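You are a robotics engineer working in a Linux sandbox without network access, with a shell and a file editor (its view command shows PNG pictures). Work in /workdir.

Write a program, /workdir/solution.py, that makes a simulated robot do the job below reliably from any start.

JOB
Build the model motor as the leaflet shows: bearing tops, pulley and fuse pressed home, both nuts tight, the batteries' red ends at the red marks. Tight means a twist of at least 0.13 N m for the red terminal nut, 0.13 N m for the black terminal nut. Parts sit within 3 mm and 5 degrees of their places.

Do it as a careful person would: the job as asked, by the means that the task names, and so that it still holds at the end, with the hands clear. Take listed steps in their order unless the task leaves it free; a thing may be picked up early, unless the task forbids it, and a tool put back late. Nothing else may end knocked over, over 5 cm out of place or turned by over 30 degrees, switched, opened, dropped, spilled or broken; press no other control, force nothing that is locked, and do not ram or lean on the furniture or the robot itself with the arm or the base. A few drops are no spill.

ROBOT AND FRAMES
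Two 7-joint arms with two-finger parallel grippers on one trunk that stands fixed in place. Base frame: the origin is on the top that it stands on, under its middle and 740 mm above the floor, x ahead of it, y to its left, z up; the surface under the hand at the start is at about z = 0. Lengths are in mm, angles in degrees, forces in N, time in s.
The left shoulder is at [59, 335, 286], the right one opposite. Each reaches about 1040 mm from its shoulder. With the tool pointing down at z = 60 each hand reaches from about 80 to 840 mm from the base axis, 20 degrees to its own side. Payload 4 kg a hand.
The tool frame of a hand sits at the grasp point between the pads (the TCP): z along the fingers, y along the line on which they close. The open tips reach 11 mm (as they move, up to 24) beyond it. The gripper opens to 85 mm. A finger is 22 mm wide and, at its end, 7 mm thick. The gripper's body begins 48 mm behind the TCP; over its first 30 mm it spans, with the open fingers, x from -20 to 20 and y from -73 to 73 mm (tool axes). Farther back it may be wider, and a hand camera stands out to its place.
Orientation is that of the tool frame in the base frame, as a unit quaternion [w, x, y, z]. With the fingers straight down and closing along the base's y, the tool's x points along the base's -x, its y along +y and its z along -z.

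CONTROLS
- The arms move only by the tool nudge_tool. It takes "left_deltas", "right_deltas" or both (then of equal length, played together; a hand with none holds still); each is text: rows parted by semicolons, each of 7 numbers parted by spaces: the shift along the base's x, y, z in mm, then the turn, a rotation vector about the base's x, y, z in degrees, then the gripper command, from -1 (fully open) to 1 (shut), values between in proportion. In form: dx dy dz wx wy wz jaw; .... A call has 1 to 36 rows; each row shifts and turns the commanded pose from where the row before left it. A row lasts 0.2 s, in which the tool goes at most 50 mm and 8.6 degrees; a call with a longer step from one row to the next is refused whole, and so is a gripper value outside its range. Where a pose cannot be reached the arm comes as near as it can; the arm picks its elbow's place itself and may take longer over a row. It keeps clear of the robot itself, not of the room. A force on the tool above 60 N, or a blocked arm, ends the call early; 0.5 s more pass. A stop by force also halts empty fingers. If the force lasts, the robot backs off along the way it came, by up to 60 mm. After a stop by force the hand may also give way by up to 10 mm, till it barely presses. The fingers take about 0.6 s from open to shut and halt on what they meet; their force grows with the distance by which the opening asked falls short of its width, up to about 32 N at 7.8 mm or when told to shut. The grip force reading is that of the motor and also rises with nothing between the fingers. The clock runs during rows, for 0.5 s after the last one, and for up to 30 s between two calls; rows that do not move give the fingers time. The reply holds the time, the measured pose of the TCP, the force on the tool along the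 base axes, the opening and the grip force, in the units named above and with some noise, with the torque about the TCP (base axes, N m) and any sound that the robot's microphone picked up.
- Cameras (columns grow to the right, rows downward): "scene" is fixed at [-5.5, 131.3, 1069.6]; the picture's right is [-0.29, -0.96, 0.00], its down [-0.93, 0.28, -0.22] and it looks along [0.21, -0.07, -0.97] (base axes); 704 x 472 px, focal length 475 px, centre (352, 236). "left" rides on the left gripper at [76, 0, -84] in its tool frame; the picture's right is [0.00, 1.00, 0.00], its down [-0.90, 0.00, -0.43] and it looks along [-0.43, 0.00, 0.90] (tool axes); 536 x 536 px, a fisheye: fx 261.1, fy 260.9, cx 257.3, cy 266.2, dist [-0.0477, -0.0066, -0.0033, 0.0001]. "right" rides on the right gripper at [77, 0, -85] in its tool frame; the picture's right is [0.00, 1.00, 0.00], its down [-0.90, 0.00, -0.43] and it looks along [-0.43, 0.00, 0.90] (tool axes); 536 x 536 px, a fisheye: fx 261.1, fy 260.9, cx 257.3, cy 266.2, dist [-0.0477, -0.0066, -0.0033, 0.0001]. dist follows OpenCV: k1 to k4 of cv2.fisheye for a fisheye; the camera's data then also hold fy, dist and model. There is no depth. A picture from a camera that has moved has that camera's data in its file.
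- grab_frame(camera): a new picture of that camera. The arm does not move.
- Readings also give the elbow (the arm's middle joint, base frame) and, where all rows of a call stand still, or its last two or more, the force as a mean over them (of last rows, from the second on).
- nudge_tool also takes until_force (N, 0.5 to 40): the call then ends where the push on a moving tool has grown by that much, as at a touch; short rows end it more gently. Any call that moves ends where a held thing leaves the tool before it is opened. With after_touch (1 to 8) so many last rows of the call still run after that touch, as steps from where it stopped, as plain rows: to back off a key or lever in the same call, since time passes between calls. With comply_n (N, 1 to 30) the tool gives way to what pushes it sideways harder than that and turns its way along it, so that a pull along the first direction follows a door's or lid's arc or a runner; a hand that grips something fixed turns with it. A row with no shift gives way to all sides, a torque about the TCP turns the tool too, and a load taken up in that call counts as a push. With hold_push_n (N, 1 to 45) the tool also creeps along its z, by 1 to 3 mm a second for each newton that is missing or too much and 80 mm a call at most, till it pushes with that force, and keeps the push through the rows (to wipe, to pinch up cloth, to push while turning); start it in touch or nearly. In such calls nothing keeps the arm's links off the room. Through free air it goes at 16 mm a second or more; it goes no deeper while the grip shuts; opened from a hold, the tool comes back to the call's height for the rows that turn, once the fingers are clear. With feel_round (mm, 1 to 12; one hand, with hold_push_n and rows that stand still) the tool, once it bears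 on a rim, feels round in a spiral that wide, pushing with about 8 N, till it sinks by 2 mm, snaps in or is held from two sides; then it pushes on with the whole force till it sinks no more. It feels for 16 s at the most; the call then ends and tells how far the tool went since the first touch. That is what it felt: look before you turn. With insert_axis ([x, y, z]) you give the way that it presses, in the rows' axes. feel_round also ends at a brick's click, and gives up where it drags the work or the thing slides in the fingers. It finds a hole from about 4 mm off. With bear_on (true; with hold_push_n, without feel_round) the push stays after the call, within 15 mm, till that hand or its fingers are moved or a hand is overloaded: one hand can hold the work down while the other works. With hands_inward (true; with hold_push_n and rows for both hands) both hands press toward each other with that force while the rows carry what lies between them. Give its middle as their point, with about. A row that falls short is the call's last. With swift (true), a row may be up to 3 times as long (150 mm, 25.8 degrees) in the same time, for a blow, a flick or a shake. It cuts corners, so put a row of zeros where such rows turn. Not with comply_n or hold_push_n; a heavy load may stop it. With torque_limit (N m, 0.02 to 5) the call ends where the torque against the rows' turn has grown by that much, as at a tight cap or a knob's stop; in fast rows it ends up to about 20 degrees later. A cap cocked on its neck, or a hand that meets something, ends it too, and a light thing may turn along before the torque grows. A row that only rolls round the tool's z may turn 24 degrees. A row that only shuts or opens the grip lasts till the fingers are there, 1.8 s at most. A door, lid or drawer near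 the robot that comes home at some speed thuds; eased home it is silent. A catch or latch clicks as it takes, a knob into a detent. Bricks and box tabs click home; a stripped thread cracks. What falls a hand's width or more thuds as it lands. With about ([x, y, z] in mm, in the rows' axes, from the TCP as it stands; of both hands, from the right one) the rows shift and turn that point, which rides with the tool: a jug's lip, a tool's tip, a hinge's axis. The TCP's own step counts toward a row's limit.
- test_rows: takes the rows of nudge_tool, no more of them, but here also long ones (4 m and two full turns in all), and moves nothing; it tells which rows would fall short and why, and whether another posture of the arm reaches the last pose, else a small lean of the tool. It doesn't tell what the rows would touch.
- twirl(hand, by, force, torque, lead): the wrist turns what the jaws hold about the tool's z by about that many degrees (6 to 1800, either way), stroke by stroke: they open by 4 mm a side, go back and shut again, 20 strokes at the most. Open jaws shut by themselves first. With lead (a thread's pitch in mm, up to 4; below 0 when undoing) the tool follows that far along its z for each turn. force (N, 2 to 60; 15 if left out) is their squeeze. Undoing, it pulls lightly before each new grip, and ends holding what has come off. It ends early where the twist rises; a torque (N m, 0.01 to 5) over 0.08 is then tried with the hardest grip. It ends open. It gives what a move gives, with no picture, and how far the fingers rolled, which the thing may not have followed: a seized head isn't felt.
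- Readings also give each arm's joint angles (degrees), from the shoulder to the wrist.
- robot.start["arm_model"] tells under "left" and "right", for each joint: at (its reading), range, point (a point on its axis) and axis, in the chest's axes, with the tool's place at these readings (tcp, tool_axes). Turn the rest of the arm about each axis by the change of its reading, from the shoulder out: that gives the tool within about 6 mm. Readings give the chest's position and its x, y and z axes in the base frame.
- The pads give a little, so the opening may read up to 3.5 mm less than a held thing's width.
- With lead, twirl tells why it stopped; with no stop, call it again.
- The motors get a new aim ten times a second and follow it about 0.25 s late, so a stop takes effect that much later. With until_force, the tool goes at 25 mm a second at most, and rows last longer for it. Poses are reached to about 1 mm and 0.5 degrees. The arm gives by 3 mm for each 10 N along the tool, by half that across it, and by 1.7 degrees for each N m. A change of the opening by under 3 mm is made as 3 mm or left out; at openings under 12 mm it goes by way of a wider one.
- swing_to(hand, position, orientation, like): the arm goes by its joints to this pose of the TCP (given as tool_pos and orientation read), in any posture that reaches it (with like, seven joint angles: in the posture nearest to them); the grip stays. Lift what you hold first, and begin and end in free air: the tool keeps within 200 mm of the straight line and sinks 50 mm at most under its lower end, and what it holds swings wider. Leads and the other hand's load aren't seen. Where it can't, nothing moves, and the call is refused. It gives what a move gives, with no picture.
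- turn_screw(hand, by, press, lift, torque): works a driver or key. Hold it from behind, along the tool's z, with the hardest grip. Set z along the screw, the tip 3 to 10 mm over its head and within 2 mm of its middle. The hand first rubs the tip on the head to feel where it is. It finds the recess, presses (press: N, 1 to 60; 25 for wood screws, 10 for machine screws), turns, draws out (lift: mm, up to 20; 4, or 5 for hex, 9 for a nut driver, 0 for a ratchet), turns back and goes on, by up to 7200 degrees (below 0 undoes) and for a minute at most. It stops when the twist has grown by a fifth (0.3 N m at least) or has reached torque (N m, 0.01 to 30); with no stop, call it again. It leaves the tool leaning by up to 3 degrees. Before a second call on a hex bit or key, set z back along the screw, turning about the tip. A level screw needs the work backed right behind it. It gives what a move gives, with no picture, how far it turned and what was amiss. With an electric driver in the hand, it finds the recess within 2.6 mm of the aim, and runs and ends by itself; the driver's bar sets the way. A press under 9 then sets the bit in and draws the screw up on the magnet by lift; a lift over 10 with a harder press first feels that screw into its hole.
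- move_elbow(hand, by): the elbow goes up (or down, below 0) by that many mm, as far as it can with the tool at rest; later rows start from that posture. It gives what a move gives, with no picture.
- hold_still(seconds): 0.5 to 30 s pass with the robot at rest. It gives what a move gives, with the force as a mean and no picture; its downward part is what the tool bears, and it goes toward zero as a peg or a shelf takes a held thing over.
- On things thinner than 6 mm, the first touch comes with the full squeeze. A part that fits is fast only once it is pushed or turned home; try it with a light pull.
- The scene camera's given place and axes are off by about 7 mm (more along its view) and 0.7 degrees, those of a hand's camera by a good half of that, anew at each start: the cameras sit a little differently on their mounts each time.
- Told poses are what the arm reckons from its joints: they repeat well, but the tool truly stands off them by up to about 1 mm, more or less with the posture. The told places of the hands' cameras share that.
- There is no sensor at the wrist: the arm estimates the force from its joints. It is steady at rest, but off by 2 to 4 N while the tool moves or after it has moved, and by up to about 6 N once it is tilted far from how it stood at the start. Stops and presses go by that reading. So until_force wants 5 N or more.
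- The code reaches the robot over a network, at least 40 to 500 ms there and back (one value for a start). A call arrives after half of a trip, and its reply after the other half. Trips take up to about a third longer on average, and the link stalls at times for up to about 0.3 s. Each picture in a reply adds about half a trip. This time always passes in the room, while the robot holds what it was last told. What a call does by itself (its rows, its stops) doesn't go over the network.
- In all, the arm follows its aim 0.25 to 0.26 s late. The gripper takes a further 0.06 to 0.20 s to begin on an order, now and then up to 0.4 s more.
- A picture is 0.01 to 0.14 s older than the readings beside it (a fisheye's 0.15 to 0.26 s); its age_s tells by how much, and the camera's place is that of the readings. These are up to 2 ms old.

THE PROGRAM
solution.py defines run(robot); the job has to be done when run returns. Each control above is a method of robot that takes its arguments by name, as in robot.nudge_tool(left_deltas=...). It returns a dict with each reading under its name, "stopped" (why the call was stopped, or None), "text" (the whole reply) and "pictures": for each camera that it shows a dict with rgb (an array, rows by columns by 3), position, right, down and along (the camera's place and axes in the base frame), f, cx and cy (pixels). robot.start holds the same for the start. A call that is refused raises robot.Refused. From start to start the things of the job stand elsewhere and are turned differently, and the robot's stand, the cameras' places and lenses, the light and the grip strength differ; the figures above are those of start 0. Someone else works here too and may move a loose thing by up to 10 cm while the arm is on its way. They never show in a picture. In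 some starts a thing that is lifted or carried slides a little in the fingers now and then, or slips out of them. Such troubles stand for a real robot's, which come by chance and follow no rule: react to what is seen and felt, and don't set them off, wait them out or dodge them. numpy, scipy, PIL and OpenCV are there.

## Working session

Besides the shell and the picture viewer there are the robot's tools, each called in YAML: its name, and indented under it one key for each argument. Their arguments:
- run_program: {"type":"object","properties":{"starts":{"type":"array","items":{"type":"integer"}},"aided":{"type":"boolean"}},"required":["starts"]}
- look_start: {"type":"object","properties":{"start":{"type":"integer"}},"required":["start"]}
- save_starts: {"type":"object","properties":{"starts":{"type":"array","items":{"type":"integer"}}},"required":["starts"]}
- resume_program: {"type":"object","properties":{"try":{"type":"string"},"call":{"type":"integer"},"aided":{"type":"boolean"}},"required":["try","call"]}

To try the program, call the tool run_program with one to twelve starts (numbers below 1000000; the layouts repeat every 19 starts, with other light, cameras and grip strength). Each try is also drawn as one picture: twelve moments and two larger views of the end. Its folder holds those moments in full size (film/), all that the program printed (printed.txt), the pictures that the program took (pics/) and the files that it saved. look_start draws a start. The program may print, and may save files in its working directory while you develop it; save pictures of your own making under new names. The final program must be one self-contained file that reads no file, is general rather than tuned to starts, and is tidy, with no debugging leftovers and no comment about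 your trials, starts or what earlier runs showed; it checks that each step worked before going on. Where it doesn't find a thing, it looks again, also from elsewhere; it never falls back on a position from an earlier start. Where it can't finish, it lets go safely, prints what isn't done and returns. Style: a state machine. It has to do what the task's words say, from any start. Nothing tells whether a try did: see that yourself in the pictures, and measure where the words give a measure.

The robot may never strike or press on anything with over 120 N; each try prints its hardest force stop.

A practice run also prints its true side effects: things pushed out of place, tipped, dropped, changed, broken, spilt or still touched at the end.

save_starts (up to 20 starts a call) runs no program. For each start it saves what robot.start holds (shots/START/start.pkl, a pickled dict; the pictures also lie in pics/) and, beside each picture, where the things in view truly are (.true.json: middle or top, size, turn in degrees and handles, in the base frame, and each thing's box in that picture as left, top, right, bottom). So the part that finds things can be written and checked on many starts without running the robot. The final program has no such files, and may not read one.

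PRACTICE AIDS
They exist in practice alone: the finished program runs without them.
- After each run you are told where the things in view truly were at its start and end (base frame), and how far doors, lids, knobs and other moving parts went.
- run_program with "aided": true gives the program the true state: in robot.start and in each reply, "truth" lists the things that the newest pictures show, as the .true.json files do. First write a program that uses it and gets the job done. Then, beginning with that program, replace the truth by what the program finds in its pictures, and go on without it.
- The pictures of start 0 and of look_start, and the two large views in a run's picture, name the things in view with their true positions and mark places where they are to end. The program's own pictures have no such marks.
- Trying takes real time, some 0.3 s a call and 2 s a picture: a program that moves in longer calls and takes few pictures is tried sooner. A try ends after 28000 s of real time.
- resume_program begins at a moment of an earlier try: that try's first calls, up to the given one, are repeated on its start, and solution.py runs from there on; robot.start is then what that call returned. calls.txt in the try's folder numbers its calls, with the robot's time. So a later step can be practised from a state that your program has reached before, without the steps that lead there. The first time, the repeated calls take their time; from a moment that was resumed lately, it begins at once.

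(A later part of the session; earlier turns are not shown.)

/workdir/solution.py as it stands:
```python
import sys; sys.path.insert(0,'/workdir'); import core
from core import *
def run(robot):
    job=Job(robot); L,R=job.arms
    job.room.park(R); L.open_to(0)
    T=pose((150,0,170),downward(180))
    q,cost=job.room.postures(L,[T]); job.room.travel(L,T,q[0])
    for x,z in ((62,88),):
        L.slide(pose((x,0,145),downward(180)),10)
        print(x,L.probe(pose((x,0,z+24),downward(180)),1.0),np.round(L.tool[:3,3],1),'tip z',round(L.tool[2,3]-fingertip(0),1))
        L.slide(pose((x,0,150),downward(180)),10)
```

```bash
cd /workdir && ls && cat stub && cat fin && wc -l src/*.py && ./stub && cat solution.py
```

```text
__pycache__
build.py
core.py
dev.py
dimfit.py
exp.py
fin
geo.py
lg
lib0.py
lib1.py
mot.py
off.py
pics
py
runs
shots
sl
solution.py
src
start0
stub
sub.py
tmp
tr
truth.py
two
#!/bin/sh
cd /workdir && python build.py && printf "import sys; sys.path.insert(0,'/workdir'); import dev\ndef run(robot): dev.main(robot)\n" > solution.py
#!/bin/sh
cd /workdir && python -c "
import build; open('solution.py','w').write(build.final())" && python -c "import solution" && md5sum solution.py
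   103 src/a_geom.py
    97 src/b_kin.py
   225 src/c_shape.py
   284 src/d_view.py
   217 src/e_kit.py
   267 src/f_search.py
   195 src/g_arm.py
   208 src/h_room.py
   297 src/i_bench.py
   213 src/j_grasp.py
   556 src/k_job.py
  2662 total
2665 lines
import sys; sys.path.insert(0,'/workdir'); import dev
def run(robot): dev.main(robot)
```

```bash
cd /workdir && cat src/k_job.py
```

```text
# ---------------------------------------------------------------------------
# The job: a state machine whose states are methods that return the next state
# ---------------------------------------------------------------------------

SURVEYS = [
    [(340, 130), (130, 150), (320, 360), (340, -130), (130, -150), (320, -360), (330, -590), (150, -530)],
    [(430, 270), (230, 260), (160, 480), (400, 0), (430, -270), (220, -270), (230, -470), (430, -500)],
    [(520, 350), (330, 520), (60, 200), (150, 0), (60, -200), (520, -350), (250, -740), (500, -680)],
]
ATTEMPTS, LANDED, THIN = 10, 1.7, 8.0


class Job:
    def __init__(self, robot):
        self.sounds = []
        self.arms = [Arm(robot, name, self.sounds) for name in ("left", "right")]
        self.room = Room(self.arms)
        self.bench = Bench(self.room)
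        self.fast, self.failures, self.hints = set(), Counter(), []
        self.step = self.part = self.plan = self.held = self.last_seen = self.spot = None
        self.sights, self.regrasps = [], Counter()

    def run(self, state):
        while state is not None:
            trace('state', self, state)
            try:
                state = state()
            except Trouble as trouble:
                name = self.step.name if self.step else "looking"
                print(f"{name}: {trouble}")
                trace('TROUBLE', trouble)
                self.failures[name] += 1
                state = self.recover if self.failures[name] < ATTEMPTS else self.finish

    def is_done(self, step):
        return step.name in self.bench.built and (step.finish is None or step.name in self.fast)

    # Finding the kit

    def survey(self):
        """Map the table, find the base, and calibrate both hand cameras on it."""
        bench = self.bench
        bench.views = []
        for places in SURVEYS:
            bench.sweep(places)
            if bench.views:
                self.room.measure(bench.views)
                if bench.find_base(bench.views):
                    break
        else:
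            raise Trouble("the base is not to be seen")
        for arm in sorted(self.arms, key=self.room.is_parked):
            bench.calibrate(arm)
        bench.sweep([p for p in SURVEYS[0] if all(np.hypot(*(v.eye[:2] - p)) > 110 for v in bench.views)])
        self.room.measure(bench.views)
        bench.seek()
        bench.map_ground()
        return self.take_stock

    def take_stock(self):
        """Make sure of every loose part, looking near the hints and then all over for missing ones."""
        bench = self.bench
        if self.step is not None:
            bench.beds = BEDS if self.failures[self.step.name] > 2 else BEDS[:2]
        places = [hint[:2] + by for hint in self.hints for by in ((0, 0), (-50, 50), (40, -60))]
        places += [place for survey in SURVEYS[1:] + SURVEYS[:1] for place in survey]
        for _ in range(50):
            trace('stock', [(p.kind.name, round(p.score, 2), np.round(p.middle)) for p in bench.loose if p.score < SURE], [k.name for k in bench.missing()])
            doubtful = [part for part in bench.loose if part.score < SURE]
            if doubtful:
                bench.examine(doubtful[0])
            elif bench.missing() and places:
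                bench.sweep(places[:3], 220)
                places = places[3:]
            else:
                break
            bench.seek()
        bench.views = []
        return self.choose

    # Taking a part

    def choose(self):
        """Take the next step of the leaflet, and the loose part that suits it best."""
        if "pop" in self.sounds:
            self.fast -= {step.name for step in STEPS if step.finish != "tighten"}
        self.sounds.clear()
        self.step = next((step for step in STEPS if not self.is_done(step)), None)
        if self.step is None:
            return self.inspect
        if self.step.name in self.bench.built:
            return getattr(self, self.step.finish)
        if self.bench.is_pinned(self.step):
            return self.finish
        parts = [part for part in self.bench.loose if part.kind is self.step.kind]
        if not parts:
            self.failures[self.step.name] += 1
            self.bench.decoys = [decoy for decoy in self.bench.decoys if decoy.misses >= 2]
            raise Trouble("the part has not been found")
        plans = [(plan_carry(part.kind, pick_station(self.bench, part), seat_station(self.bench, self.step, part),
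                             self.arms), part) for part in parts]
        self.plan, self.part = min(plans, key=lambda p: (p[0].cost if p[0] else 99) + 3 * p[1].misses
                                   - 200 * self.bench.on_base(p[1].middle))
        return self.sight

    def sight(self):
        """Look at the part with the hand that is to take it, from another side than that hand will hover on.

        If no hand is chosen yet, look from three sides."""
        bench, part, plan, view = self.bench, self.part, self.plan, None
        if plan is not None:
            tool = backed(plan.pick.frame @ plan.grasp, HOVER)
            ray, yaw = unit(part.middle - (tool @ plan.arm.mount)[:3, 3]), heading(tool[:3, 1]) - 90
            rotations = [downward(yaw + a, lean) for a in (0, 30, -30) for lean in (12, 0, 20, 30, -10)]
            view = bench.look_at(part.middle, 165, [plan.arm], [r for r in rotations if slope(r @ SIGHT, ray) > 15])
        self.sights = [view]
        if view is None:
            view = bench.look_at(part.middle, 165, rotations=[downward(yaw, 12) for yaw in range(0, 360, 30)])
            self.sights = bench.look_twice(part.middle, earlier=filter(None, [view]))
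        self.refind()
        return self.prepare

    def refind(self):
        bench, part = self.bench, self.part
        floor, others = bench.floor_at(part.middle), bench.blockers(part)
        found = identify(part.kind, self.sights, part.middle, floor, others, part.frame, part.trust)
        trace('refind', found and (round(found.score, 2), np.round(found.middle, 1), np.round(gap(part.kind.nearest(found.frame, part.frame), part.frame), 1), round(part.kind.foot(found.frame), 1)))
        if found is None or found.score < 0.4:
            bench.loose.remove(part)
            bench.decoys.append(part)
            self.hints = [part.middle]
            raise Trouble("the part is not where it was")
        part.frame = part.kind.nearest(steady(part.kind, self.sights, found.frame, others), part.frame)
        trace('part', part)

    def prepare(self):
        """Plan the carry: straight to the seat, or first to a spot where the part can be taken better."""
        bench, part, step = self.bench, self.part, self.step
        source = pick_station(bench, part, bench.clutter(self.sights[0], part.middle))
        toll = 0.8 + self.regrasps[step.name]
        if toll > ATTEMPTS:
            raise Trouble("no grasp is good enough")
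        self.plan, direct = plan_route(bench, part, source, seat_station(bench, step, part), toll)
        if self.plan is None:
            part.bumps = NOTHING
            raise Trouble("there is no way to take the part")
        self.spot = None if direct else self.plan.place
        trace('plan', self.plan.arm.name, round(self.plan.cost, 2), round(self.plan.width, 1), round(self.plan.pick.opening), [round(slope(-(s.frame @ self.plan.grasp)[:3, 2])) for s in (self.plan.pick, self.plan.place)], np.round(self.plan.grasp[:3, 3], 1), '' if direct else 'STAGE')
        return self.approach

    def approach(self):
        """Hover over the part and measure it from there; plan again if it lies otherwise."""
        part, plan, arm = self.part, self.plan, self.plan.arm
        self.room.rise(arm)
        arm.open_to(FULL_OPENING if plan.pick.opening > 60 else 60)
        self.room.travel(arm, backed(plan.pick.frame @ plan.grasp, HOVER), plan.pick.joints)
        self.sights.append(arm.look())
        self.refind()
        distance, angle = gap(part.kind.nearest(part.frame, plan.pick.frame), plan.pick.frame)
        if max(distance / 3.5, angle / 8) < len(self.sights) / 2:
            return self.pick
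        if len(self.sights) > 5:
            raise Trouble("the pictures do not agree on how the part lies")
        return self.prepare

    def pick(self):
        """Close the fingers on the part and lift it; one that is caught in its seat is first drawn out."""
        part, plan, arm = self.part, self.plan, self.plan.arm
        frame = part.kind.nearest(part.frame, plan.pick.frame)
        tool = frame @ plan.grasp
        arm.open_to(plan.pick.opening)
        arm.slide(backed(tool, 30))
        if arm.probe(tool, 3.0) or np.ptp(part.cloud[:, 2]) < THIN and arm.probe(shifted(tool, -9 * EZ), 0.8):
            trace('touched', np.round(apply(inverse(tool), arm.tool[:3, 3]), 1), overlap(arm.tool, plan.width, part.cloud), arm.lowest(arm.tool))
            if min(overlap(arm.tool, plan.width, part.cloud), part.cloud[:, 2].max() - arm.lowest(arm.tool)) < 3.2:
                part.bumps = np.vstack([part.bumps, apply(arm.tool, finger_ends(plan.pick.opening))])
                arm.slide(backed(arm.tool, HOVER), 8)
                raise Trouble("a finger met something on its way down")
            arm.nudge([np.r_[EZ, 0, 0, 0]])
        arm.open_to(0)
        trace('closed', arm.width, plan.width, np.round(apply(inverse(tool), arm.tool[:3, 3]), 1))
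        if not plan.width - 4 < arm.width < plan.width + 2:
            self.miss()
        self.held = self.measure_grasp(frame)
        self.bench.loose.remove(part)
        self.hints = [part.middle]
        arm.load = apply(self.held, corners(part.kind.shape.low, part.kind.shape.high))
        trace('inhand', self)
        if np.linalg.norm(part.middle - Part(part.kind, self.bench.goal(self.step)).middle) < self.step.depth + 2:
            arm.slide(shifted(arm.tool, -self.bench.way(self.step) * (self.step.depth + 4)), 3)
        arm.slide(shifted(arm.tool, 25 * EZ), 6)
        return self.carry if self.spot is None else self.set_down

    def measure_grasp(self, frame):
        """How a part that lay at a frame sits in the hand, from a picture taken before it is lifted."""
        arm, kind = self.plan.arm, self.part.kind
        held, view = inverse(arm.tool) @ frame, arm.look()
        held[1, 3] = inverse(self.plan.grasp)[1, 3]
        found = max((fit(kind.shape, arm.tool @ held, [view], (1.2, 0.3, 0.1, 0.3, 0.3, 0.3), widths,
                         basis=arm.tool[:3, :3]) for widths in ((5, 3.5, 2.5, 1.5), (2.5, 2, 1.5))),
                    key=lambda f: f.support)
        trace('grasp', round(found.support, 2), np.round(apply(inverse(arm.tool) @ found.frame, kind.shape.middle) - apply(held, kind.shape.middle), 2))
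        if found.support < 0.3 and not self.part.misses:
            self.miss()
        return inverse(arm.tool) @ found.frame if found.support > 0.45 else held

    def miss(self):
        """Let go after a grasp that failed; what is missed twice with empty fingers is no part."""
        part, arm = self.part, self.plan.arm
        part.misses += 1 if arm.width < 3 else 0.1
        if arm.width > self.plan.width + 2:
            part.bumps = np.vstack([part.bumps] + [apply(arm.tool, finger_ends(arm.width, back)) for back in (0, 3)])
        arm.open_to(self.plan.pick.opening)
        arm.slide(backed(arm.tool, HOVER), 8)
        if part.misses >= 2:
            self.bench.loose.remove(part)
            self.bench.decoys.append(part)
        raise Trouble("the fingers did not close on the part")

    # Carrying it

    def holds(self):
        return self.held is not None and self.plan.arm.width > 2.5

    def check_hold(self, view, way=-EZ, most=13):
        """Make sure that the part is still held, and note how far it has slid that way in the fingers."""
        arm, kind = self.plan.arm, self.part.kind
        self.hints = [self.hints[0], (self.hints[0] + arm.tool[:3, 3]) / 2, arm.tool[:3, 3]]
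        if not self.holds():
            raise Trouble("the part has slipped out of the fingers")
        before = arm.tool @ self.held
        cloud = apply(before, kind.shape.cloud)
        slides = [0] + [s for s in np.r_[3:most + 1:2] if overlap(arm.tool, self.plan.width, cloud + s * way) > 0]
        fits = [fit(kind.shape, shifted(before, slide * way), [view], (0.3, 0.3, 1 if slide else 0.3, 0.3, 0.3, 0.3),
                    (2.5, 2, 1.5), self.bench.blockers()) for slide in slides]
        merits = [f.support * (0.3 + np.mean(colouring(f) + [0.5])) for f in fits]
        best = fits[np.argmax(merits * (1 - 0.05 * np.sqrt(slides)))]
        slide = (apply(best.frame, kind.shape.middle) - apply(before, kind.shape.middle)) @ way
        trace('hold', ' '.join(f'{f.support:.2f}' for f in fits), round(slide, 1))
        if best.support > 0.42 and slide > 1.8:
            self.held = inverse(arm.tool) @ shifted(before, slide * way)
            arm.load = apply(self.held, corners(kind.shape.low, kind.shape.high))
        trace('inhand', self)

    def seated(self):
        """The tool's pose with the held part in its seat."""
        goal, kind = self.bench.goal(self.step), self.step.kind
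        if kind.round_axis is not None:
            goal = kind.spun(goal, (self.plan.arm.tool @ self.held)[:3, 1])
        return goal @ inverse(self.held)

    def observe(self):
        """Measure the held part and the base in one picture; tells whether the base is still there."""
        arm = self.plan.arm
        view = arm.look()
        self.check_hold(view)
        return self.bench.track_base([view], [(self.step.kind.shape, arm.tool @ self.held, 1.0)])

    def stand_at(self, station):
        """Where the hand, holding the part as it does, best stands at a station; None if nowhere."""
        arm, grasp = self.plan.arm, inverse(self.held)
        bearing = Bearing(grasp[:3, :3], self.plan.width, grasp[None, :3, 3], np.zeros(1))
        found = station.stands(bearing, [arm], np.inf).get(arm)
        return found and found[1][0]

    def carry(self):
        """Take the part over its seat and line it up."""
        arm, step, plan = self.plan.arm, self.step, self.plan
        hover = shifted(plan.place.frame @ plan.grasp, -self.bench.way(step) * (step.depth + 7))
        self.room.travel(arm, self.room.raised(arm, hover), plan.place.joints)
        if not self.observe():
            self.bench.regain_base()
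            raise Trouble("the base has been moved")
        arm.slide(shifted(self.seated(), -self.bench.way(step) * (step.depth + 8)), 12)
        return self.insert

    def set_down(self):
        """Stand the held part on a free spot, to take it again from there."""
        bench, part, arm = self.bench, self.part, self.plan.arm
        stations = (table_station(bench, part, lying(part.kind, rest, spot), floor) for floor in (-1, -20)
                    for rest in part.kind.stands + [part.frame[:3, :3]] for spot in bench.free_spots(part, 6))
        stand, self.spot = self.spot or next(filter(None, map(self.stand_at, stations)), None), None
        if stand is None:
            raise Trouble("there is no free spot to set the part down")
        self.regrasps[self.step.name] += 1
        self.room.travel(arm, self.room.raised(arm, stand.frame @ inverse(self.held)), stand.joints)
        self.check_hold(arm.look())
        tool = stand.frame @ inverse(self.held)
        arm.slide(shifted(tool, 22 * EZ))
        arm.probe(shifted(tool, -4 * EZ))
        part.frame = arm.tool @ self.held
        trace('set', part.kind.foot(part.frame))
        bench.loose.append(Part(part.kind, shifted(part.frame, -part.kind.foot(part.frame) * EZ), trust=1.15))
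        self.let_go(stand.opening)
        return self.choose

    def let_go(self, opening):
        arm = self.plan.arm
        arm.open_to(opening)
        arm.load, self.held, self.hints = NOTHING, None, []
        with suppress(Trouble):
            arm.slide(backed(arm.tool, 25), 6)

    # Putting it in place

    def insert(self):
        """Slide the part in, feeling for the opening if it lands on the rim."""
        arm, step, way = self.plan.arm, self.step, self.bench.way(self.step)
        if not self.observe():
            raise Trouble("the base is not to be seen")
        arm.slide(shifted(self.seated(), -way * (step.depth + 3)), 2)
        trace('lined', np.round(arm.tool[:3, 3] - self.seated()[:3, 3] + way * (step.depth + 3), 2))
        self.sounds.clear()
        methods = {PULLEY: self.thread_on, RED_NUT: self.start_nut, BLACK_NUT: self.start_nut, FUSE: self.plug_in}
        if not methods.get(step.kind, self.lower_in)(arm, way):
            arm.slide(shifted(arm.tool, -way * (step.depth + 8)), 3)
            raise Trouble("the part would not go in")
        if "snap" in self.sounds:
            self.fast.add(step.name)
        self.last_seen = arm.tool @ self.held
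        self.bench.built[step.name] = step.seat
        self.let_go(max(self.plan.place.opening, arm.width))
        return self.verify

    def shortfall(self, expected):
        """How far the held part is from its seat; if that is not as expected, it may have slid."""
        arm, way = self.plan.arm, self.bench.way(self.step)
        excess = (self.seated() - arm.tool)[:3, 3] @ way - expected
        if not -3 < excess < LANDED or not self.holds():
            self.check_hold(arm.look(), -EZ * np.sign(excess), abs(excess) + 1)
        trace('short', round((self.seated() - arm.tool)[:3, 3] @ way, 1), 'of', self.step.depth, np.round((arm.tool - self.seated())[:2, 3], 2))
        return (self.seated() - arm.tool)[:3, 3] @ way

    def lower_in(self, arm, way):
        step = self.step
        arm.probe(shifted(self.seated(), way * (-step.drop or 3)), 1.5)
        short = self.shortfall(step.drop)
        for spiral, enough in ((2.5, step.drop + LANDED), (4, max(step.depth - 3.5, step.drop + LANDED))):
            if short > enough and "snap" not in self.sounds:
                arm.push(way, FEEL, 3, feel_round=spiral)
                short = self.shortfall(step.drop)
        if "snap" in self.sounds:
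            return True
        if not -4 < short < max(min(step.depth - 3, 7), step.drop + LANDED):
            return False
        if step.finish == "press":
            arm.probe(shifted(arm.tool, 24 * way), force=PRESS)
        return True

    def thread_on(self, arm, way):
        """Slide the pulley over the shaft's end, feeling for it with pushes too light to move the base."""
        step, across = self.step, np.array([np.cross(way, EZ), EZ])
        for offset in ((0, 0), (0, 0), (0, -1.3), (0, 1.3), (1.3, 0), (-1.3, 0), (0, -2.6), (0, 2.6)):
            line = shifted(self.seated(), offset @ across)
            arm.slide(shifted(line, -way * (step.depth + 3)), 2)
            arm.probe(shifted(line, -way * step.drop))
            trace('short', round((line - arm.tool)[:3, 3] @ way, 1), 'of', step.depth, offset, np.round(across @ (arm.tool - line)[:3, 3], 2))
            if (line - arm.tool)[:3, 3] @ way < 5.5:
                return True
            arm.slide(shifted(line, -way * (step.depth + 3)), 2)
            self.check_hold(arm.look())
        return False

    def plug_in(self, arm, way):
        """Push the fuse down over its slot, and then beside that, till it snaps in."""
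        step, closing = self.step, arm.tool[:3, 1]
        across = np.array([np.cross(closing, way), closing])
        for offset in ((0, 0), (1.7, 0), (-1.7, 0), (0, 1.5), (0, -1.5), (3.4, 0), (-3.4, 0)):
            line = shifted(self.seated(), offset @ across)
            arm.slide(shifted(line, -way * (step.depth + 6)), 2)
            arm.probe(line, 1.5)
            arm.push(way, PRESS + 2, 10)
            arm.push(way, TOUCH, 5)
            trace('pushed', offset, np.round((arm.tool[:3, 3] - self.seated()[:3, 3]) @ self.bench.base.frame[:3, :3], 2), self.sounds)
            if "snap" in self.sounds:
                return True
            arm.slide(shifted(arm.tool, way * ((line - arm.tool)[:3, 3] @ way - step.depth - 6)), 2)
            self.check_hold(arm.look())
        return False

    def start_nut(self, arm, way):
        """Stand the nut on its stud and give it its first turn; one that finds no thread is upside down."""
        arm.probe(shifted(self.seated(), way))
        short = self.shortfall(self.step.depth)
        if short < 1:
            middle = pose(self.part.kind.shape.middle)
            flip = middle @ pose(rotation=ON_HEAD) @ inverse(middle)
            self.held, self.part.frame = self.held @ flip, self.part.frame @ flip
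        if not 1 <= short < self.step.depth + 6:
            return False
        arm.twirl(360)
        return True

    def verify(self):
        """See from two sides, and in doubt from two more, that the step's part is in its seat."""
        bench, step = self.bench, self.step
        part, views = bench.placed(step), []
        top = np.array([*part.middle[:2], part.cloud[:, 2].max()])
        for _ in range(2):
            views = bench.look_twice(top, 160, views, bench.blockers(step)[1:] if top[2] < 50 else None)
            if not bench.track_base(views):
                bench.regain_base()
            seated, found = bench.check(step, views, self.last_seen, self.is_done(step))
            if seated:
                return self.choose
        self.unbuild()
        if is_borne_out(found):
            bench.loose.append(Part(step.kind, found.frame, SURE))
        raise Trouble("the part is not in its seat")

    def unbuild(self):
        """Count the step's part as missing, and likely to lie near its seat."""
        self.hints = [self.bench.placed(self.step).middle]
        del self.bench.built[self.step.name]
        self.fast.discard(self.step.name)

    # Making it fast

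    def bring_hand(self, stances, width):
        """Bring the handiest hand over the best of some tool poses, given in the base's frame."""
        bench, options = self.bench, []
        tools = [bench.base.frame @ stance for stance in stances]
        obstacles = bench.obstacles(tools[0][:3, 3], 230, self.step)
        clear = [min(hand_clearance(shifted(tool, z * EZ), width, obstacles) for z in (0, 15)) for tool in tools]
        for arm in self.arms:
            options += [(cost + self.room.is_parked(arm) / 2 - min(room, 6) / 3, arm, stance, joints)
                        for stance, room, joints, cost in zip(stances, clear, *self.room.postures(arm, tools))
                        if room > 0.5 and np.isfinite(cost)]
        if not options:
            raise Trouble("no hand can get at the part")
        _, arm, stance, joints = min(options, key=lambda option: option[0])
        self.room.rise(arm)
        arm.open_to(max(width, 60))
        self.room.travel(arm, self.room.raised(arm, bench.base.frame @ stance), joints)
        if not bench.track_base([arm.look()]):
            bench.regain_base()
            raise Trouble("the base has been moved")
        arm.open_to(width)
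        self.last_seen = bench.goal(self.step)
        return arm, bench.base.frame @ stance

    def press(self):
        """Press the part home with the tips of the shut fingers."""
        step = self.step
        place = [*self.bench.built[step.name][:2, 3], step.seat[2, 3] + step.kind.shape.high[2] + fingertip(0)]
        arm, tool = self.bring_hand([pose(place, downward(yaw)) for yaw in range(0, 360, 30)], 0)
        arm.slide(shifted(tool, 10 * EZ), 12)
        pressed = arm.probe(shifted(tool, -30 * EZ), force=PRESS)
        trace('pressed', pressed, arm.tool[2, 3] - tool[2, 3])
        arm.slide(shifted(tool, 25 * EZ), 8)
        if not pressed:
            self.unbuild()
            raise Trouble("the fingertips met nothing")
        self.fast.add(step.name)
        return self.verify

    def pinch(self):
        """Squeeze the pulley home against the end of the commutator, so that the posts bear no load."""
        bench, step, way = self.bench, self.step, self.bench.way(self.step)
        short = np.clip((bench.goal(step) - bench.placed(step).frame)[:3, 3] @ way, 0, step.depth)
        opening = min(HUB_SPAN + short + 13, FULL_OPENING)
        x, y, _ = apply(bench.built["armature"], (46.2 + (HUB_SPAN + short) / 2, 0, 0))
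        stances = [pose((x, y + side * (PAD_HALF_WIDTH + 5.3), AXIS_Z - 7 + fingertip(HUB_SPAN)), downward(yaw))
                   for side in BOTH for yaw in (90, 270)]
        arm, tool = self.bring_hand(stances, opening)
        outward = unit(np.cross(way, EZ))
        outward *= np.sign(outward @ (tool[:3, 3] - self.last_seen[:3, 3]))
        for aside in (0, 0.8, 1.6):
            arm.slide(shifted(tool, 28 * EZ + aside * outward), 12)
            arm.probe(shifted(tool, aside * outward), 2.0)
            trace('pinch', aside, short, arm.tool[2, 3] - tool[2, 3], (arm.tool[:3, 3] - tool[:3, 3]) @ outward)
            if arm.tool[2, 3] < tool[2, 3] + 3:
                arm.slide(shifted(arm.tool, way * short / 2), 2)
                arm.open_to(HUB_SPAN - 9)
                break
        span = arm.width
        trace('span', span)
        arm.open_to(max(HUB_SPAN + 13, span))
        arm.slide(shifted(arm.tool, 35 * EZ), 8)
        if "snap" not in self.sounds and abs(span - HUB_SPAN) > 0.8:
            self.failures[step.name] += 1
        else:
            self.fast.add(step.name)
        if self.failures[step.name] >= ATTEMPTS:
            raise Trouble("the pulley would not go home")
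        return self.verify

    def tighten(self):
        """Run the nut down till it resists, and again to prove that it turns no further."""
        step = self.step
        place = [*step.seat[:2, 3], step.seat[2, 3] + 4.5 + fingertip(18)]
        arm, tool = self.bring_hand([pose(place, downward(yaw)) for yaw in range(0, 360, 30)], 28)
        arm.slide(shifted(tool, 22 * EZ), 12)
        arm.probe(tool, 2.0)
        for _ in range(6 if arm.tool[2, 3] < tool[2, 3] + 4 else 0):
            rolled, resisted = arm.twirl(1800)
            if resisted and rolled < 20:
                self.fast.add(step.name)
                break
        arm.slide(shifted(arm.tool, 30 * EZ), 8)
        if step.name not in self.fast:
            self.failures[step.name] += 2
        if self.failures[step.name] >= ATTEMPTS:
            raise Trouble("the nut would not come tight")
        return self.verify

    # Troubles and the end

    def recover(self):
        """Lift the hands clear; go on with a part that is still held, else take stock again."""
        if self.held is not None and not self.holds():
            self.plan.arm.load, self.held = NOTHING, None
            self.regrasps.clear()
        for arm in self.arms:
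            self.room.rise(arm)
        if not all(arm.calibrated for arm in self.arms):
            return self.survey
        if self.held is None:
            return self.take_stock
        return self.set_down

    def inspect(self):
        """Look the whole motor over; any step that is found amiss is taken up again."""
        bench, views = self.bench, []
        for _ in range(4):
            views += filter(None, [bench.look_at(bench.base.middle, 200, rotations=ALL_ROUND, unlike=views)])
        if not views or not bench.track_base(views):
            bench.regain_base()
            raise Trouble("the base has been moved")
        for step in STEPS:
            self.step, self.last_seen = step, bench.placed(step).frame
            if not bench.check(step, views, self.last_seen, True)[0]:
                self.verify()
        return self.finish

    def finish(self):
        """Let go of anything still held, take the hands away, and say what is not done."""
        with suppress(Trouble):
            if self.holds():
                self.set_down()
        for arm in self.arms:
            with suppress(Trouble):
                if len(arm.load):
                    arm.probe(shifted(arm.tool, -EZ * (arm.lowest(arm.tool) + 3)), 8)
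                    self.let_go(min(self.plan.width + 10, FULL_OPENING))
            with suppress(Trouble):
                self.room.park(arm)
        undone = [step.name for step in STEPS if not self.is_done(step)]
        print("Not done: " + ", ".join(undone) if undone else "The motor is built.")


def run(robot):
    job = Job(robot)
    job.run(job.survey)
```

run_program:
  starts: [142,143,146,186,151,141,144,145]
  aided: true

```text
start 142: the program ran to its end; ended at 2264 s after 933 calls; force stops 0; side effects: none; picture: runs/052_start142/film.png
truly, at the start (base frame, mm): motor base middle [327.0, 15.0, 34.0], turned -99.0 degrees; steel yoke middle [433.0, 228.0, 28.0], turned -90.0 degrees; red magnet middle [288.0, 384.0, 20.0], turned 155.0 degrees; blue magnet middle [505.0, 317.0, 15.0], turned 81.0 degrees; bearing post middle [305.0, 269.0, 31.0], turned -21.0 degrees; bearing post middle [347.0, -160.0, 32.0], turned -90.0 degrees; wound armature middle [443.0, -232.0, 29.0], turned -98.0 degrees; brush holder middle [303.0, -281.0, 29.0], turned 129.0 degrees; brush holder middle [283.0, -215.0, 29.0], turned -90.0 degrees; fat green battery middle [275.0, 325.0, 18.0], turned -90.0 degrees; fat green battery middle [250.0, 286.0, 18.0], turned -179.0 degrees; bearing top middle [382.0, 282.0, 11.0], turned 129.0 degrees; bearing top middle [349.0, -229.0, 11.0], turned 71.0 degrees; orange pulley middle [375.0, -285.0, 12.0], turned -90.0 degrees; red terminal nut middle [296.0, -352.0, 9.0], turned -149.0 degrees; black terminal nut middle [242.0, -315.0, 12.0], turned 43.0 degrees
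truly, at the end (base frame, mm): motor base middle [327.0, 14.0, 34.0], turned -99.0 degrees; steel yoke middle [356.0, 34.0, 37.0], turned 81.0 degrees; red magnet middle [384.0, 29.0, 58.0], turned 81.0 degrees; blue magnet middle [328.0, 38.0, 58.0], turned -99.0 degrees; bearing post middle [343.0, -51.0, 41.0], turned 81.0 degrees; bearing post middle [362.0, 71.0, 41.0], turned 81.0 degrees; wound armature middle [351.0, 4.0, 58.0], turned -97.0 degrees; brush holder middle [374.0, -26.0, 38.0], turned -99.0 degrees; brush holder middle [321.0, -18.0, 38.0], turned 81.0 degrees; fat green battery middle [275.0, 28.0, 27.0], turned -99.0 degrees; fat green battery middle [285.0, 89.0, 27.0], turned -99.0 degrees; bearing top middle [362.0, 71.0, 68.0], turned 81.0 degrees; bearing top middle [343.0, -51.0, 68.0], turned -99.0 degrees; orange pulley middle [340.0, -68.0, 58.0], turned -9.0 degrees; red terminal nut middle [383.0, -28.0, 69.0], turned 141.0 degrees; black terminal nut middle [312.0, -16.0, 69.0], turned 158.0 degrees
The motor is built.

start 143: the program ran to its end; ended at 2057 s after 929 calls; force stops 0; side effects: none; picture: runs/052_start143/film.png
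truly, at the start (base frame, mm): motor base middle [333.0, 44.0, 34.0], turned -99.0 degrees; steel yoke middle [435.0, 218.0, 28.0], turned 96.0 degrees; red magnet middle [338.0, 250.0, 20.0], turned 71.0 degrees; blue magnet middle [314.0, 293.0, 20.0], turned 153.0 degrees; bearing post middle [486.0, 342.0, 31.0], turned -3.0 degrees; bearing post middle [315.0, -105.0, 26.0], turned -103.0 degrees; wound armature middle [443.0, -232.0, 29.0], turned -96.0 degrees; brush holder middle [283.0, -160.0, 29.0], turned -90.0 degrees; brush holder middle [283.0, -215.0, 29.0], turned -90.0 degrees; fat green battery middle [157.0, 209.0, 13.0], turned 38.0 degrees; fat green battery middle [275.0, 238.0, 18.0], turned -90.0 degrees; bearing top middle [361.0, 305.0, 11.0], turned -96.0 degrees; bearing top middle [347.0, -212.0, 11.0], turned -90.0 degrees; orange pulley middle [383.0, -317.0, 12.0], turned -68.0 degrees; red terminal nut middle [328.0, -265.0, 12.0], turned -170.0 degrees; black terminal nut middle [230.0, -304.0, 12.0], turned -134.0 degrees
truly, at the end (base frame, mm): motor base middle [332.0, 43.0, 34.0], turned -99.0 degrees; steel yoke middle [361.0, 63.0, 37.0], turned -99.0 degrees; red magnet middle [389.0, 59.0, 58.0], turned -99.0 degrees; blue magnet middle [334.0, 68.0, 58.0], turned 81.0 degrees; bearing post middle [348.0, -22.0, 41.0], turned -99.0 degrees; bearing post middle [367.0, 100.0, 41.0], turned -99.0 degrees; wound armature middle [357.0, 33.0, 58.0], turned -102.0 degrees; brush holder middle [378.0, 3.0, 38.0], turned -99.0 degrees; brush holder middle [326.0, 11.0, 38.0], turned 80.0 degrees; fat green battery middle [281.0, 58.0, 27.0], turned -99.0 degrees; fat green battery middle [291.0, 119.0, 27.0], turned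 -99.0 degrees; bearing top middle [367.0, 100.0, 68.0], turned 81.0 degrees; bearing top middle [348.0, -22.0, 68.0], turned 81.0 degrees; orange pulley middle [345.0, -39.0, 58.0], turned -9.0 degrees; red terminal nut middle [388.0, 2.0, 69.0], turned 46.0 degrees; black terminal nut middle [317.0, 13.0, 69.0], turned 162.0 degrees
rear bearing top: the right arm was stopped in row 4 (right hand): the held thing left the tool; the commanded pose is now the measured one
The motor is built.

start 146: the program ran to its end; ended at 3096 s after 1410 calls; force stops 0; side effects: none; picture: runs/052_start146/film.png
truly, at the start (base frame, mm): motor base middle [283.0, -87.0, 34.0], turned -88.0 degrees; steel yoke middle [433.0, 128.0, 28.0], turned -90.0 degrees; red magnet middle [324.0, 259.0, 20.0], turned 100.0 degrees; blue magnet middle [342.0, 208.0, 20.0], turned -14.0 degrees; bearing post middle [416.0, 181.0, 31.0], turned -166.0 degrees; bearing post middle [393.0, -344.0, 31.0], turned -65.0 degrees; wound armature middle [443.0, -332.0, 29.0], turned -137.0 degrees; brush holder middle [284.0, -260.0, 29.0], turned -90.0 degrees; brush holder middle [284.0, -315.0, 29.0], turned -90.0 degrees; fat green battery middle [53.0, 240.0, 13.0], turned 157.0 degrees; fat green battery middle [275.0, 138.0, 18.0], turned -90.0 degrees; bearing top middle [312.0, 159.0, 11.0], turned 3.0 degrees; bearing top middle [347.0, -312.0, 11.0], turned -90.0 degrees; orange pulley middle [348.0, -388.0, 12.0], turned -99.0 degrees; red terminal nut middle [323.0, -522.0, 9.0], turned -89.0 degrees; black terminal nut middle [204.0, -450.0, 7.0], turned 158.0 degrees
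truly, at the end (base frame, mm): motor base middle [281.0, -88.0, 34.0], turned -89.0 degrees; steel yoke middle [307.0, -63.0, 37.0], turned 91.0 degrees; red magnet middle [335.0, -63.0, 58.0], turned 91.0 degrees; blue magnet middle [279.0, -64.0, 58.0], turned 91.0 degrees; bearing post middle [308.0, -149.0, 41.0], turned 91.0 degrees; bearing post middle [306.0, -25.0, 41.0], turned 91.0 degrees; wound armature middle [307.0, -95.0, 58.0], turned -94.0 degrees; brush holder middle [281.0, -120.0, 38.0], turned 91.0 degrees; brush holder middle [334.0, -118.0, 38.0], turned -91.0 degrees; fat green battery middle [53.0, 240.0, 13.0], turned 157.0 degrees; fat green battery middle [275.0, 138.0, 18.0], turned -90.0 degrees; bearing top middle [306.0, -25.0, 68.0], turned 91.0 degrees; bearing top middle [308.0, -149.0, 68.0], turned -89.0 degrees; orange pulley middle [309.0, -167.0, 58.0], turned -179.0 degrees; red terminal nut middle [344.0, -119.0, 69.0], turned 123.0 degrees; black terminal nut middle [272.0, -120.0, 69.0], turned -4.0 degrees
fuse: the left arm was stopped (left hand): the held thing left the tool; the commanded pose is now the measured one
fuse: no grasp is good enough
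fuse: no grasp is good enough
fuse: no grasp is good enough
fuse: no grasp is good enough
fuse: no grasp is good enough
fuse: no grasp is good enough
fuse: no grasp is good enough
fuse: no grasp is good enough
fuse: no grasp is good enough
Not done: fuse, rear battery, front battery

start 186: the program ran to its end; ended at 2203 s after 998 calls; force stops 0; side effects: none; picture: runs/052_start186/film.png
truly, at the start (base frame, mm): motor base middle [280.0, 38.0, 34.0], turned -96.0 degrees; steel yoke middle [383.0, 228.0, 28.0], turned -90.0 degrees; red magnet middle [376.0, 279.0, 20.0], turned -119.0 degrees; blue magnet middle [340.0, 305.0, 20.0], turned -88.0 degrees; bearing post middle [297.0, 220.0, 32.0], turned -90.0 degrees; bearing post middle [349.0, -208.0, 31.0], turned -161.0 degrees; wound armature middle [393.0, -232.0, 29.0], turned -98.0 degrees; brush holder middle [233.0, -160.0, 29.0], turned -90.0 degrees; brush holder middle [282.0, -272.0, 29.0], turned -3.0 degrees; fat green battery middle [186.0, 334.0, 18.0], turned -104.0 degrees; fat green battery middle [111.0, 237.0, 13.0], turned -71.0 degrees; bearing top middle [273.0, 260.0, 11.0], turned -31.0 degrees; bearing top middle [296.0, -231.0, 11.0], turned -105.0 degrees; orange pulley middle [325.0, -285.0, 12.0], turned -90.0 degrees; red terminal nut middle [284.0, -282.0, 12.0], turned -95.0 degrees; black terminal nut middle [236.0, -282.0, 12.0], turned 37.0 degrees
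truly, at the end (base frame, mm): motor base middle [279.0, 37.0, 34.0], turned -96.0 degrees; steel yoke middle [307.0, 58.0, 37.0], turned 84.0 degrees; red magnet middle [335.0, 55.0, 58.0], turned 84.0 degrees; blue magnet middle [279.0, 61.0, 58.0], turned -95.0 degrees; bearing post middle [311.0, 96.0, 41.0], turned 84.0 degrees; bearing post middle [299.0, -27.0, 41.0], turned -96.0 degrees; wound armature middle [304.0, 27.0, 58.0], turned -96.0 degrees; brush holder middle [276.0, 5.0, 38.0], turned 84.0 degrees; brush holder middle [328.0, 0.0, 38.0], turned -96.0 degrees; fat green battery middle [230.0, 48.0, 27.0], turned -95.0 degrees; fat green battery middle [234.0, 109.0, 27.0], turned -94.0 degrees; bearing top middle [311.0, 96.0, 68.0], turned 84.0 degrees; bearing top middle [299.0, -27.0, 68.0], turned -96.0 degrees; orange pulley middle [297.0, -45.0, 58.0], turned -6.0 degrees; red terminal nut middle [338.0, -1.0, 69.0], turned 12.0 degrees; black terminal nut middle [266.0, 6.0, 69.0], turned -63.0 degrees
red nut: the part has not been found
The motor is built.

start 151: the program ran to its end; ended at 2383 s after 970 calls; force stops 0; side effects: none; picture: runs/052_start151/film.png
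truly, at the start (base frame, mm): motor base middle [266.0, 45.0, 34.0], turned 155.0 degrees; steel yoke middle [435.0, 242.0, 28.0], turned 66.0 degrees; red magnet middle [395.0, 381.0, 20.0], turned 43.0 degrees; blue magnet middle [313.0, 355.0, 20.0], turned -31.0 degrees; bearing post middle [467.0, 345.0, 31.0], turned 95.0 degrees; bearing post middle [392.0, -152.0, 31.0], turned -45.0 degrees; wound armature middle [443.0, -232.0, 29.0], turned -91.0 degrees; brush holder middle [283.0, -160.0, 29.0], turned -90.0 degrees; brush holder middle [295.0, -295.0, 29.0], turned 110.0 degrees; fat green battery middle [124.0, 226.0, 13.0], turned 29.0 degrees; fat green battery middle [257.0, 283.0, 18.0], turned -17.0 degrees; bearing top middle [347.0, 273.0, 11.0], turned -90.0 degrees; bearing top middle [347.0, -212.0, 11.0], turned -90.0 degrees; orange pulley middle [375.0, -285.0, 12.0], turned -90.0 degrees; red terminal nut middle [293.0, -379.0, 9.0], turned -24.0 degrees; black terminal nut middle [58.0, -244.0, 7.0], turned -150.0 degrees
truly, at the end (base frame, mm): motor base middle [265.0, 43.0, 34.0], turned 154.0 degrees; steel yoke middle [274.0, 9.0, 37.0], turned 154.0 degrees; red magnet middle [262.0, -16.0, 58.0], turned -26.0 degrees; blue magnet middle [286.0, 34.0, 58.0], turned -26.0 degrees; bearing post middle [197.0, 46.0, 41.0], turned 154.0 degrees; bearing post middle [309.0, -7.0, 41.0], turned 154.0 degrees; wound armature middle [246.0, 23.0, 58.0], turned 154.0 degrees; brush holder middle [213.0, 9.0, 38.0], turned 155.0 degrees; brush holder middle [236.0, 57.0, 38.0], turned -26.0 degrees; fat green battery middle [292.0, 86.0, 27.0], turned 154.0 degrees; fat green battery middle [348.0, 62.0, 27.0], turned 154.0 degrees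; bearing top middle [197.0, 46.0, 68.0], turned -25.0 degrees; bearing top middle [309.0, -7.0, 68.0], turned -26.0 degrees; orange pulley middle [181.0, 54.0, 58.0], turned -115.0 degrees; red terminal nut middle [209.0, 1.0, 69.0], turned -172.0 degrees; black terminal nut middle [240.0, 66.0, 69.0], turned -106.0 degrees
The motor is built.

start 141: the program ran to its end; ended at 2593 s after 1207 calls; force stops 0; side effects: none; picture: runs/052_start141/film.png
truly, at the start (base frame, mm): motor base middle [302.0, -133.0, 34.0], turned -11.0 degrees; steel yoke middle [433.0, 78.0, 28.0], turned -90.0 degrees; red magnet middle [431.0, 154.0, 20.0], turned 44.0 degrees; blue magnet middle [380.0, 212.0, 20.0], turned 110.0 degrees; bearing post middle [310.0, 17.0, 27.0], turned 112.0 degrees; bearing post middle [339.0, -246.0, 12.0], turned -127.0 degrees; wound armature middle [443.0, -382.0, 29.0], turned -97.0 degrees; brush holder middle [284.0, -310.0, 29.0], turned -90.0 degrees; brush holder middle [308.0, -447.0, 29.0], turned 72.0 degrees; fat green battery middle [275.0, 175.0, 18.0], turned -90.0 degrees; fat green battery middle [100.0, 77.0, 13.0], turned -163.0 degrees; bearing top middle [369.0, 162.0, 11.0], turned -4.0 degrees; bearing top middle [381.0, -336.0, 11.0], turned 67.0 degrees; orange pulley middle [375.0, -435.0, 12.0], turned -90.0 degrees; red terminal nut middle [288.0, -405.0, 12.0], turned 11.0 degrees; black terminal nut middle [244.0, -467.0, 12.0], turned -160.0 degrees
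truly, at the end (base frame, mm): motor base middle [303.0, -130.0, 34.0], turned -10.0 degrees; steel yoke middle [284.0, -100.0, 37.0], turned 170.0 degrees; red magnet middle [289.0, -73.0, 58.0], turned 170.0 degrees; blue magnet middle [279.0, -127.0, 58.0], turned 170.0 degrees; bearing post middle [246.0, -93.0, 41.0], turned 170.0 degrees; bearing post middle [368.0, -116.0, 41.0], turned -10.0 degrees; wound armature middle [314.0, -106.0, 58.0], turned -10.0 degrees; brush holder middle [343.0, -84.0, 38.0], turned -11.0 degrees; brush holder middle [334.0, -136.0, 38.0], turned 168.0 degrees; fat green battery middle [227.0, -169.0, 27.0], turned -10.0 degrees; fat green battery middle [288.0, -181.0, 27.0], turned -10.0 degrees; bearing top middle [246.0, -93.0, 68.0], turned 170.0 degrees; bearing top middle [368.0, -116.0, 68.0], turned 170.0 degrees; orange pulley middle [386.0, -119.0, 58.0], turned -98.0 degrees; red terminal nut middle [345.0, -75.0, 69.0], turned 89.0 degrees; black terminal nut middle [332.0, -146.0, 69.0], turned -130.0 degrees
front post: the right arm was stopped (right hand): the held thing left the tool; the commanded pose is now the measured one
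fuse: the part would not go in
The motor is built.

start 144: the program ran to its end; ended at 2312 s after 1003 calls; force stops 0; side effects: none; picture: runs/052_start144/film.png
truly, at the start (base frame, mm): motor base middle [222.0, -18.0, 34.0], turned -62.0 degrees; steel yoke middle [376.0, 190.0, 28.0], turned -89.0 degrees; red magnet middle [321.0, 324.0, 20.0], turned -93.0 degrees; blue magnet middle [319.0, 201.0, 20.0], turned -89.0 degrees; bearing post middle [456.0, 244.0, 26.0], turned -177.0 degrees; bearing post middle [344.0, -255.0, 31.0], turned 25.0 degrees; wound armature middle [393.0, -282.0, 29.0], turned -97.0 degrees; brush holder middle [233.0, -210.0, 29.0], turned -90.0 degrees; brush holder middle [234.0, -265.0, 29.0], turned -90.0 degrees; fat green battery middle [204.0, 334.0, 18.0], turned -141.0 degrees; fat green battery middle [100.0, 237.0, 13.0], turned -71.0 degrees; bearing top middle [296.0, 259.0, 11.0], turned -179.0 degrees; bearing top middle [276.0, -307.0, 11.0], turned -11.0 degrees; orange pulley middle [325.0, -323.0, 12.0], turned -44.0 degrees; red terminal nut middle [257.0, -356.0, 12.0], turned -1.0 degrees; black terminal nut middle [232.0, -400.0, 9.0], turned 12.0 degrees
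truly, at the end (base frame, mm): motor base middle [222.0, -17.0, 34.0], turned -62.0 degrees; steel yoke middle [233.0, 17.0, 37.0], turned 118.0 degrees; red magnet middle [258.0, 30.0, 58.0], turned 118.0 degrees; blue magnet middle [209.0, 3.0, 58.0], turned -63.0 degrees; bearing post middle [274.0, -59.0, 41.0], turned 118.0 degrees; bearing post middle [216.0, 50.0, 41.0], turned 118.0 degrees; wound armature middle [248.0, -10.0, 58.0], turned -66.0 degrees; brush holder middle [236.0, -46.0, 38.0], turned 118.0 degrees; brush holder middle [283.0, -20.0, 38.0], turned -63.0 degrees; fat green battery middle [144.0, 18.0, 27.0], turned -61.0 degrees; fat green battery middle [172.0, -36.0, 27.0], turned -62.0 degrees; bearing top middle [216.0, 50.0, 68.0], turned -62.0 degrees; bearing top middle [274.0, -59.0, 68.0], turned 118.0 degrees; orange pulley middle [282.0, -74.0, 58.0], turned 28.0 degrees; red terminal nut middle [292.0, -16.0, 69.0], turned -35.0 degrees; black terminal nut middle [228.0, -50.0, 69.0], turned -89.0 degrees
rear post: the fingers did not close on the part
front battery: the left arm was stopped in row 4 (left hand): the held thing left the tool; the commanded pose is now the measured one
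The motor is built.

start 145: the program ran to its end; ended at 2990 s after 1403 calls; force stops 0; side effects: none; picture: runs/052_start145/film.png
truly, at the start (base frame, mm): motor base middle [281.0, 60.0, 34.0], turned 14.0 degrees; steel yoke middle [444.0, 279.0, 28.0], turned -3.0 degrees; red magnet middle [397.0, 429.0, 20.0], turned 64.0 degrees; blue magnet middle [313.0, 278.0, 20.0], turned -39.0 degrees; bearing post middle [382.0, 291.0, 31.0], turned -36.0 degrees; bearing post middle [390.0, -113.0, 31.0], turned 8.0 degrees; wound armature middle [443.0, -182.0, 29.0], turned -96.0 degrees; brush holder middle [446.0, -51.0, 8.0], turned -125.0 degrees; brush holder middle [283.0, -165.0, 29.0], turned -90.0 degrees; fat green battery middle [246.0, 360.0, 18.0], turned -92.0 degrees; fat green battery middle [153.0, 425.0, 13.0], turned 113.0 degrees; bearing top middle [318.0, 372.0, 11.0], turned 179.0 degrees; bearing top middle [374.0, -174.0, 11.0], turned -93.0 degrees; orange pulley middle [361.0, -269.0, 12.0], turned -106.0 degrees; red terminal nut middle [310.0, -225.0, 12.0], turned -90.0 degrees; black terminal nut middle [168.0, -197.0, 7.0], turned 69.0 degrees
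truly, at the end (base frame, mm): motor base middle [280.0, 62.0, 34.0], turned 15.0 degrees; steel yoke middle [250.0, 81.0, 37.0], turned -165.0 degrees; red magnet middle [243.0, 109.0, 58.0], turned -165.0 degrees; blue magnet middle [257.0, 55.0, 58.0], turned 15.0 degrees; bearing post middle [333.0, 103.0, 41.0], turned 14.0 degrees; bearing post middle [213.0, 72.0, 41.0], turned -166.0 degrees; wound armature middle [280.0, 89.0, 58.0], turned 11.0 degrees; brush holder middle [311.0, 70.0, 38.0], turned -166.0 degrees; brush holder middle [297.0, 121.0, 38.0], turned 14.0 degrees; fat green battery middle [226.0, -5.0, 27.0], turned 14.0 degrees; fat green battery middle [287.0, 9.0, 27.0], turned 14.0 degrees; bearing top middle [333.0, 103.0, 68.0], turned 14.0 degrees; bearing top middle [213.0, 72.0, 68.0], turned -165.0 degrees; orange pulley middle [350.0, 107.0, 58.0], turned -75.0 degrees; red terminal nut middle [295.0, 130.0, 69.0], turned -167.0 degrees; black terminal nut middle [313.0, 61.0, 69.0], turned -53.0 degrees
rear bearing top: the right arm was stopped in row 3 (right hand): the held thing left the tool; the commanded pose is now the measured one
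pulley: the part is not where it was
fuse: the part would not go in
fuse: the left arm was stopped in row 10 (left hand): the held thing left the tool; the commanded pose is now the measured one
fuse: the part would not go in
front battery: the right arm was stopped in row 4 (right hand): the held thing left the tool; the commanded pose is now the measured one
The motor is built.
```

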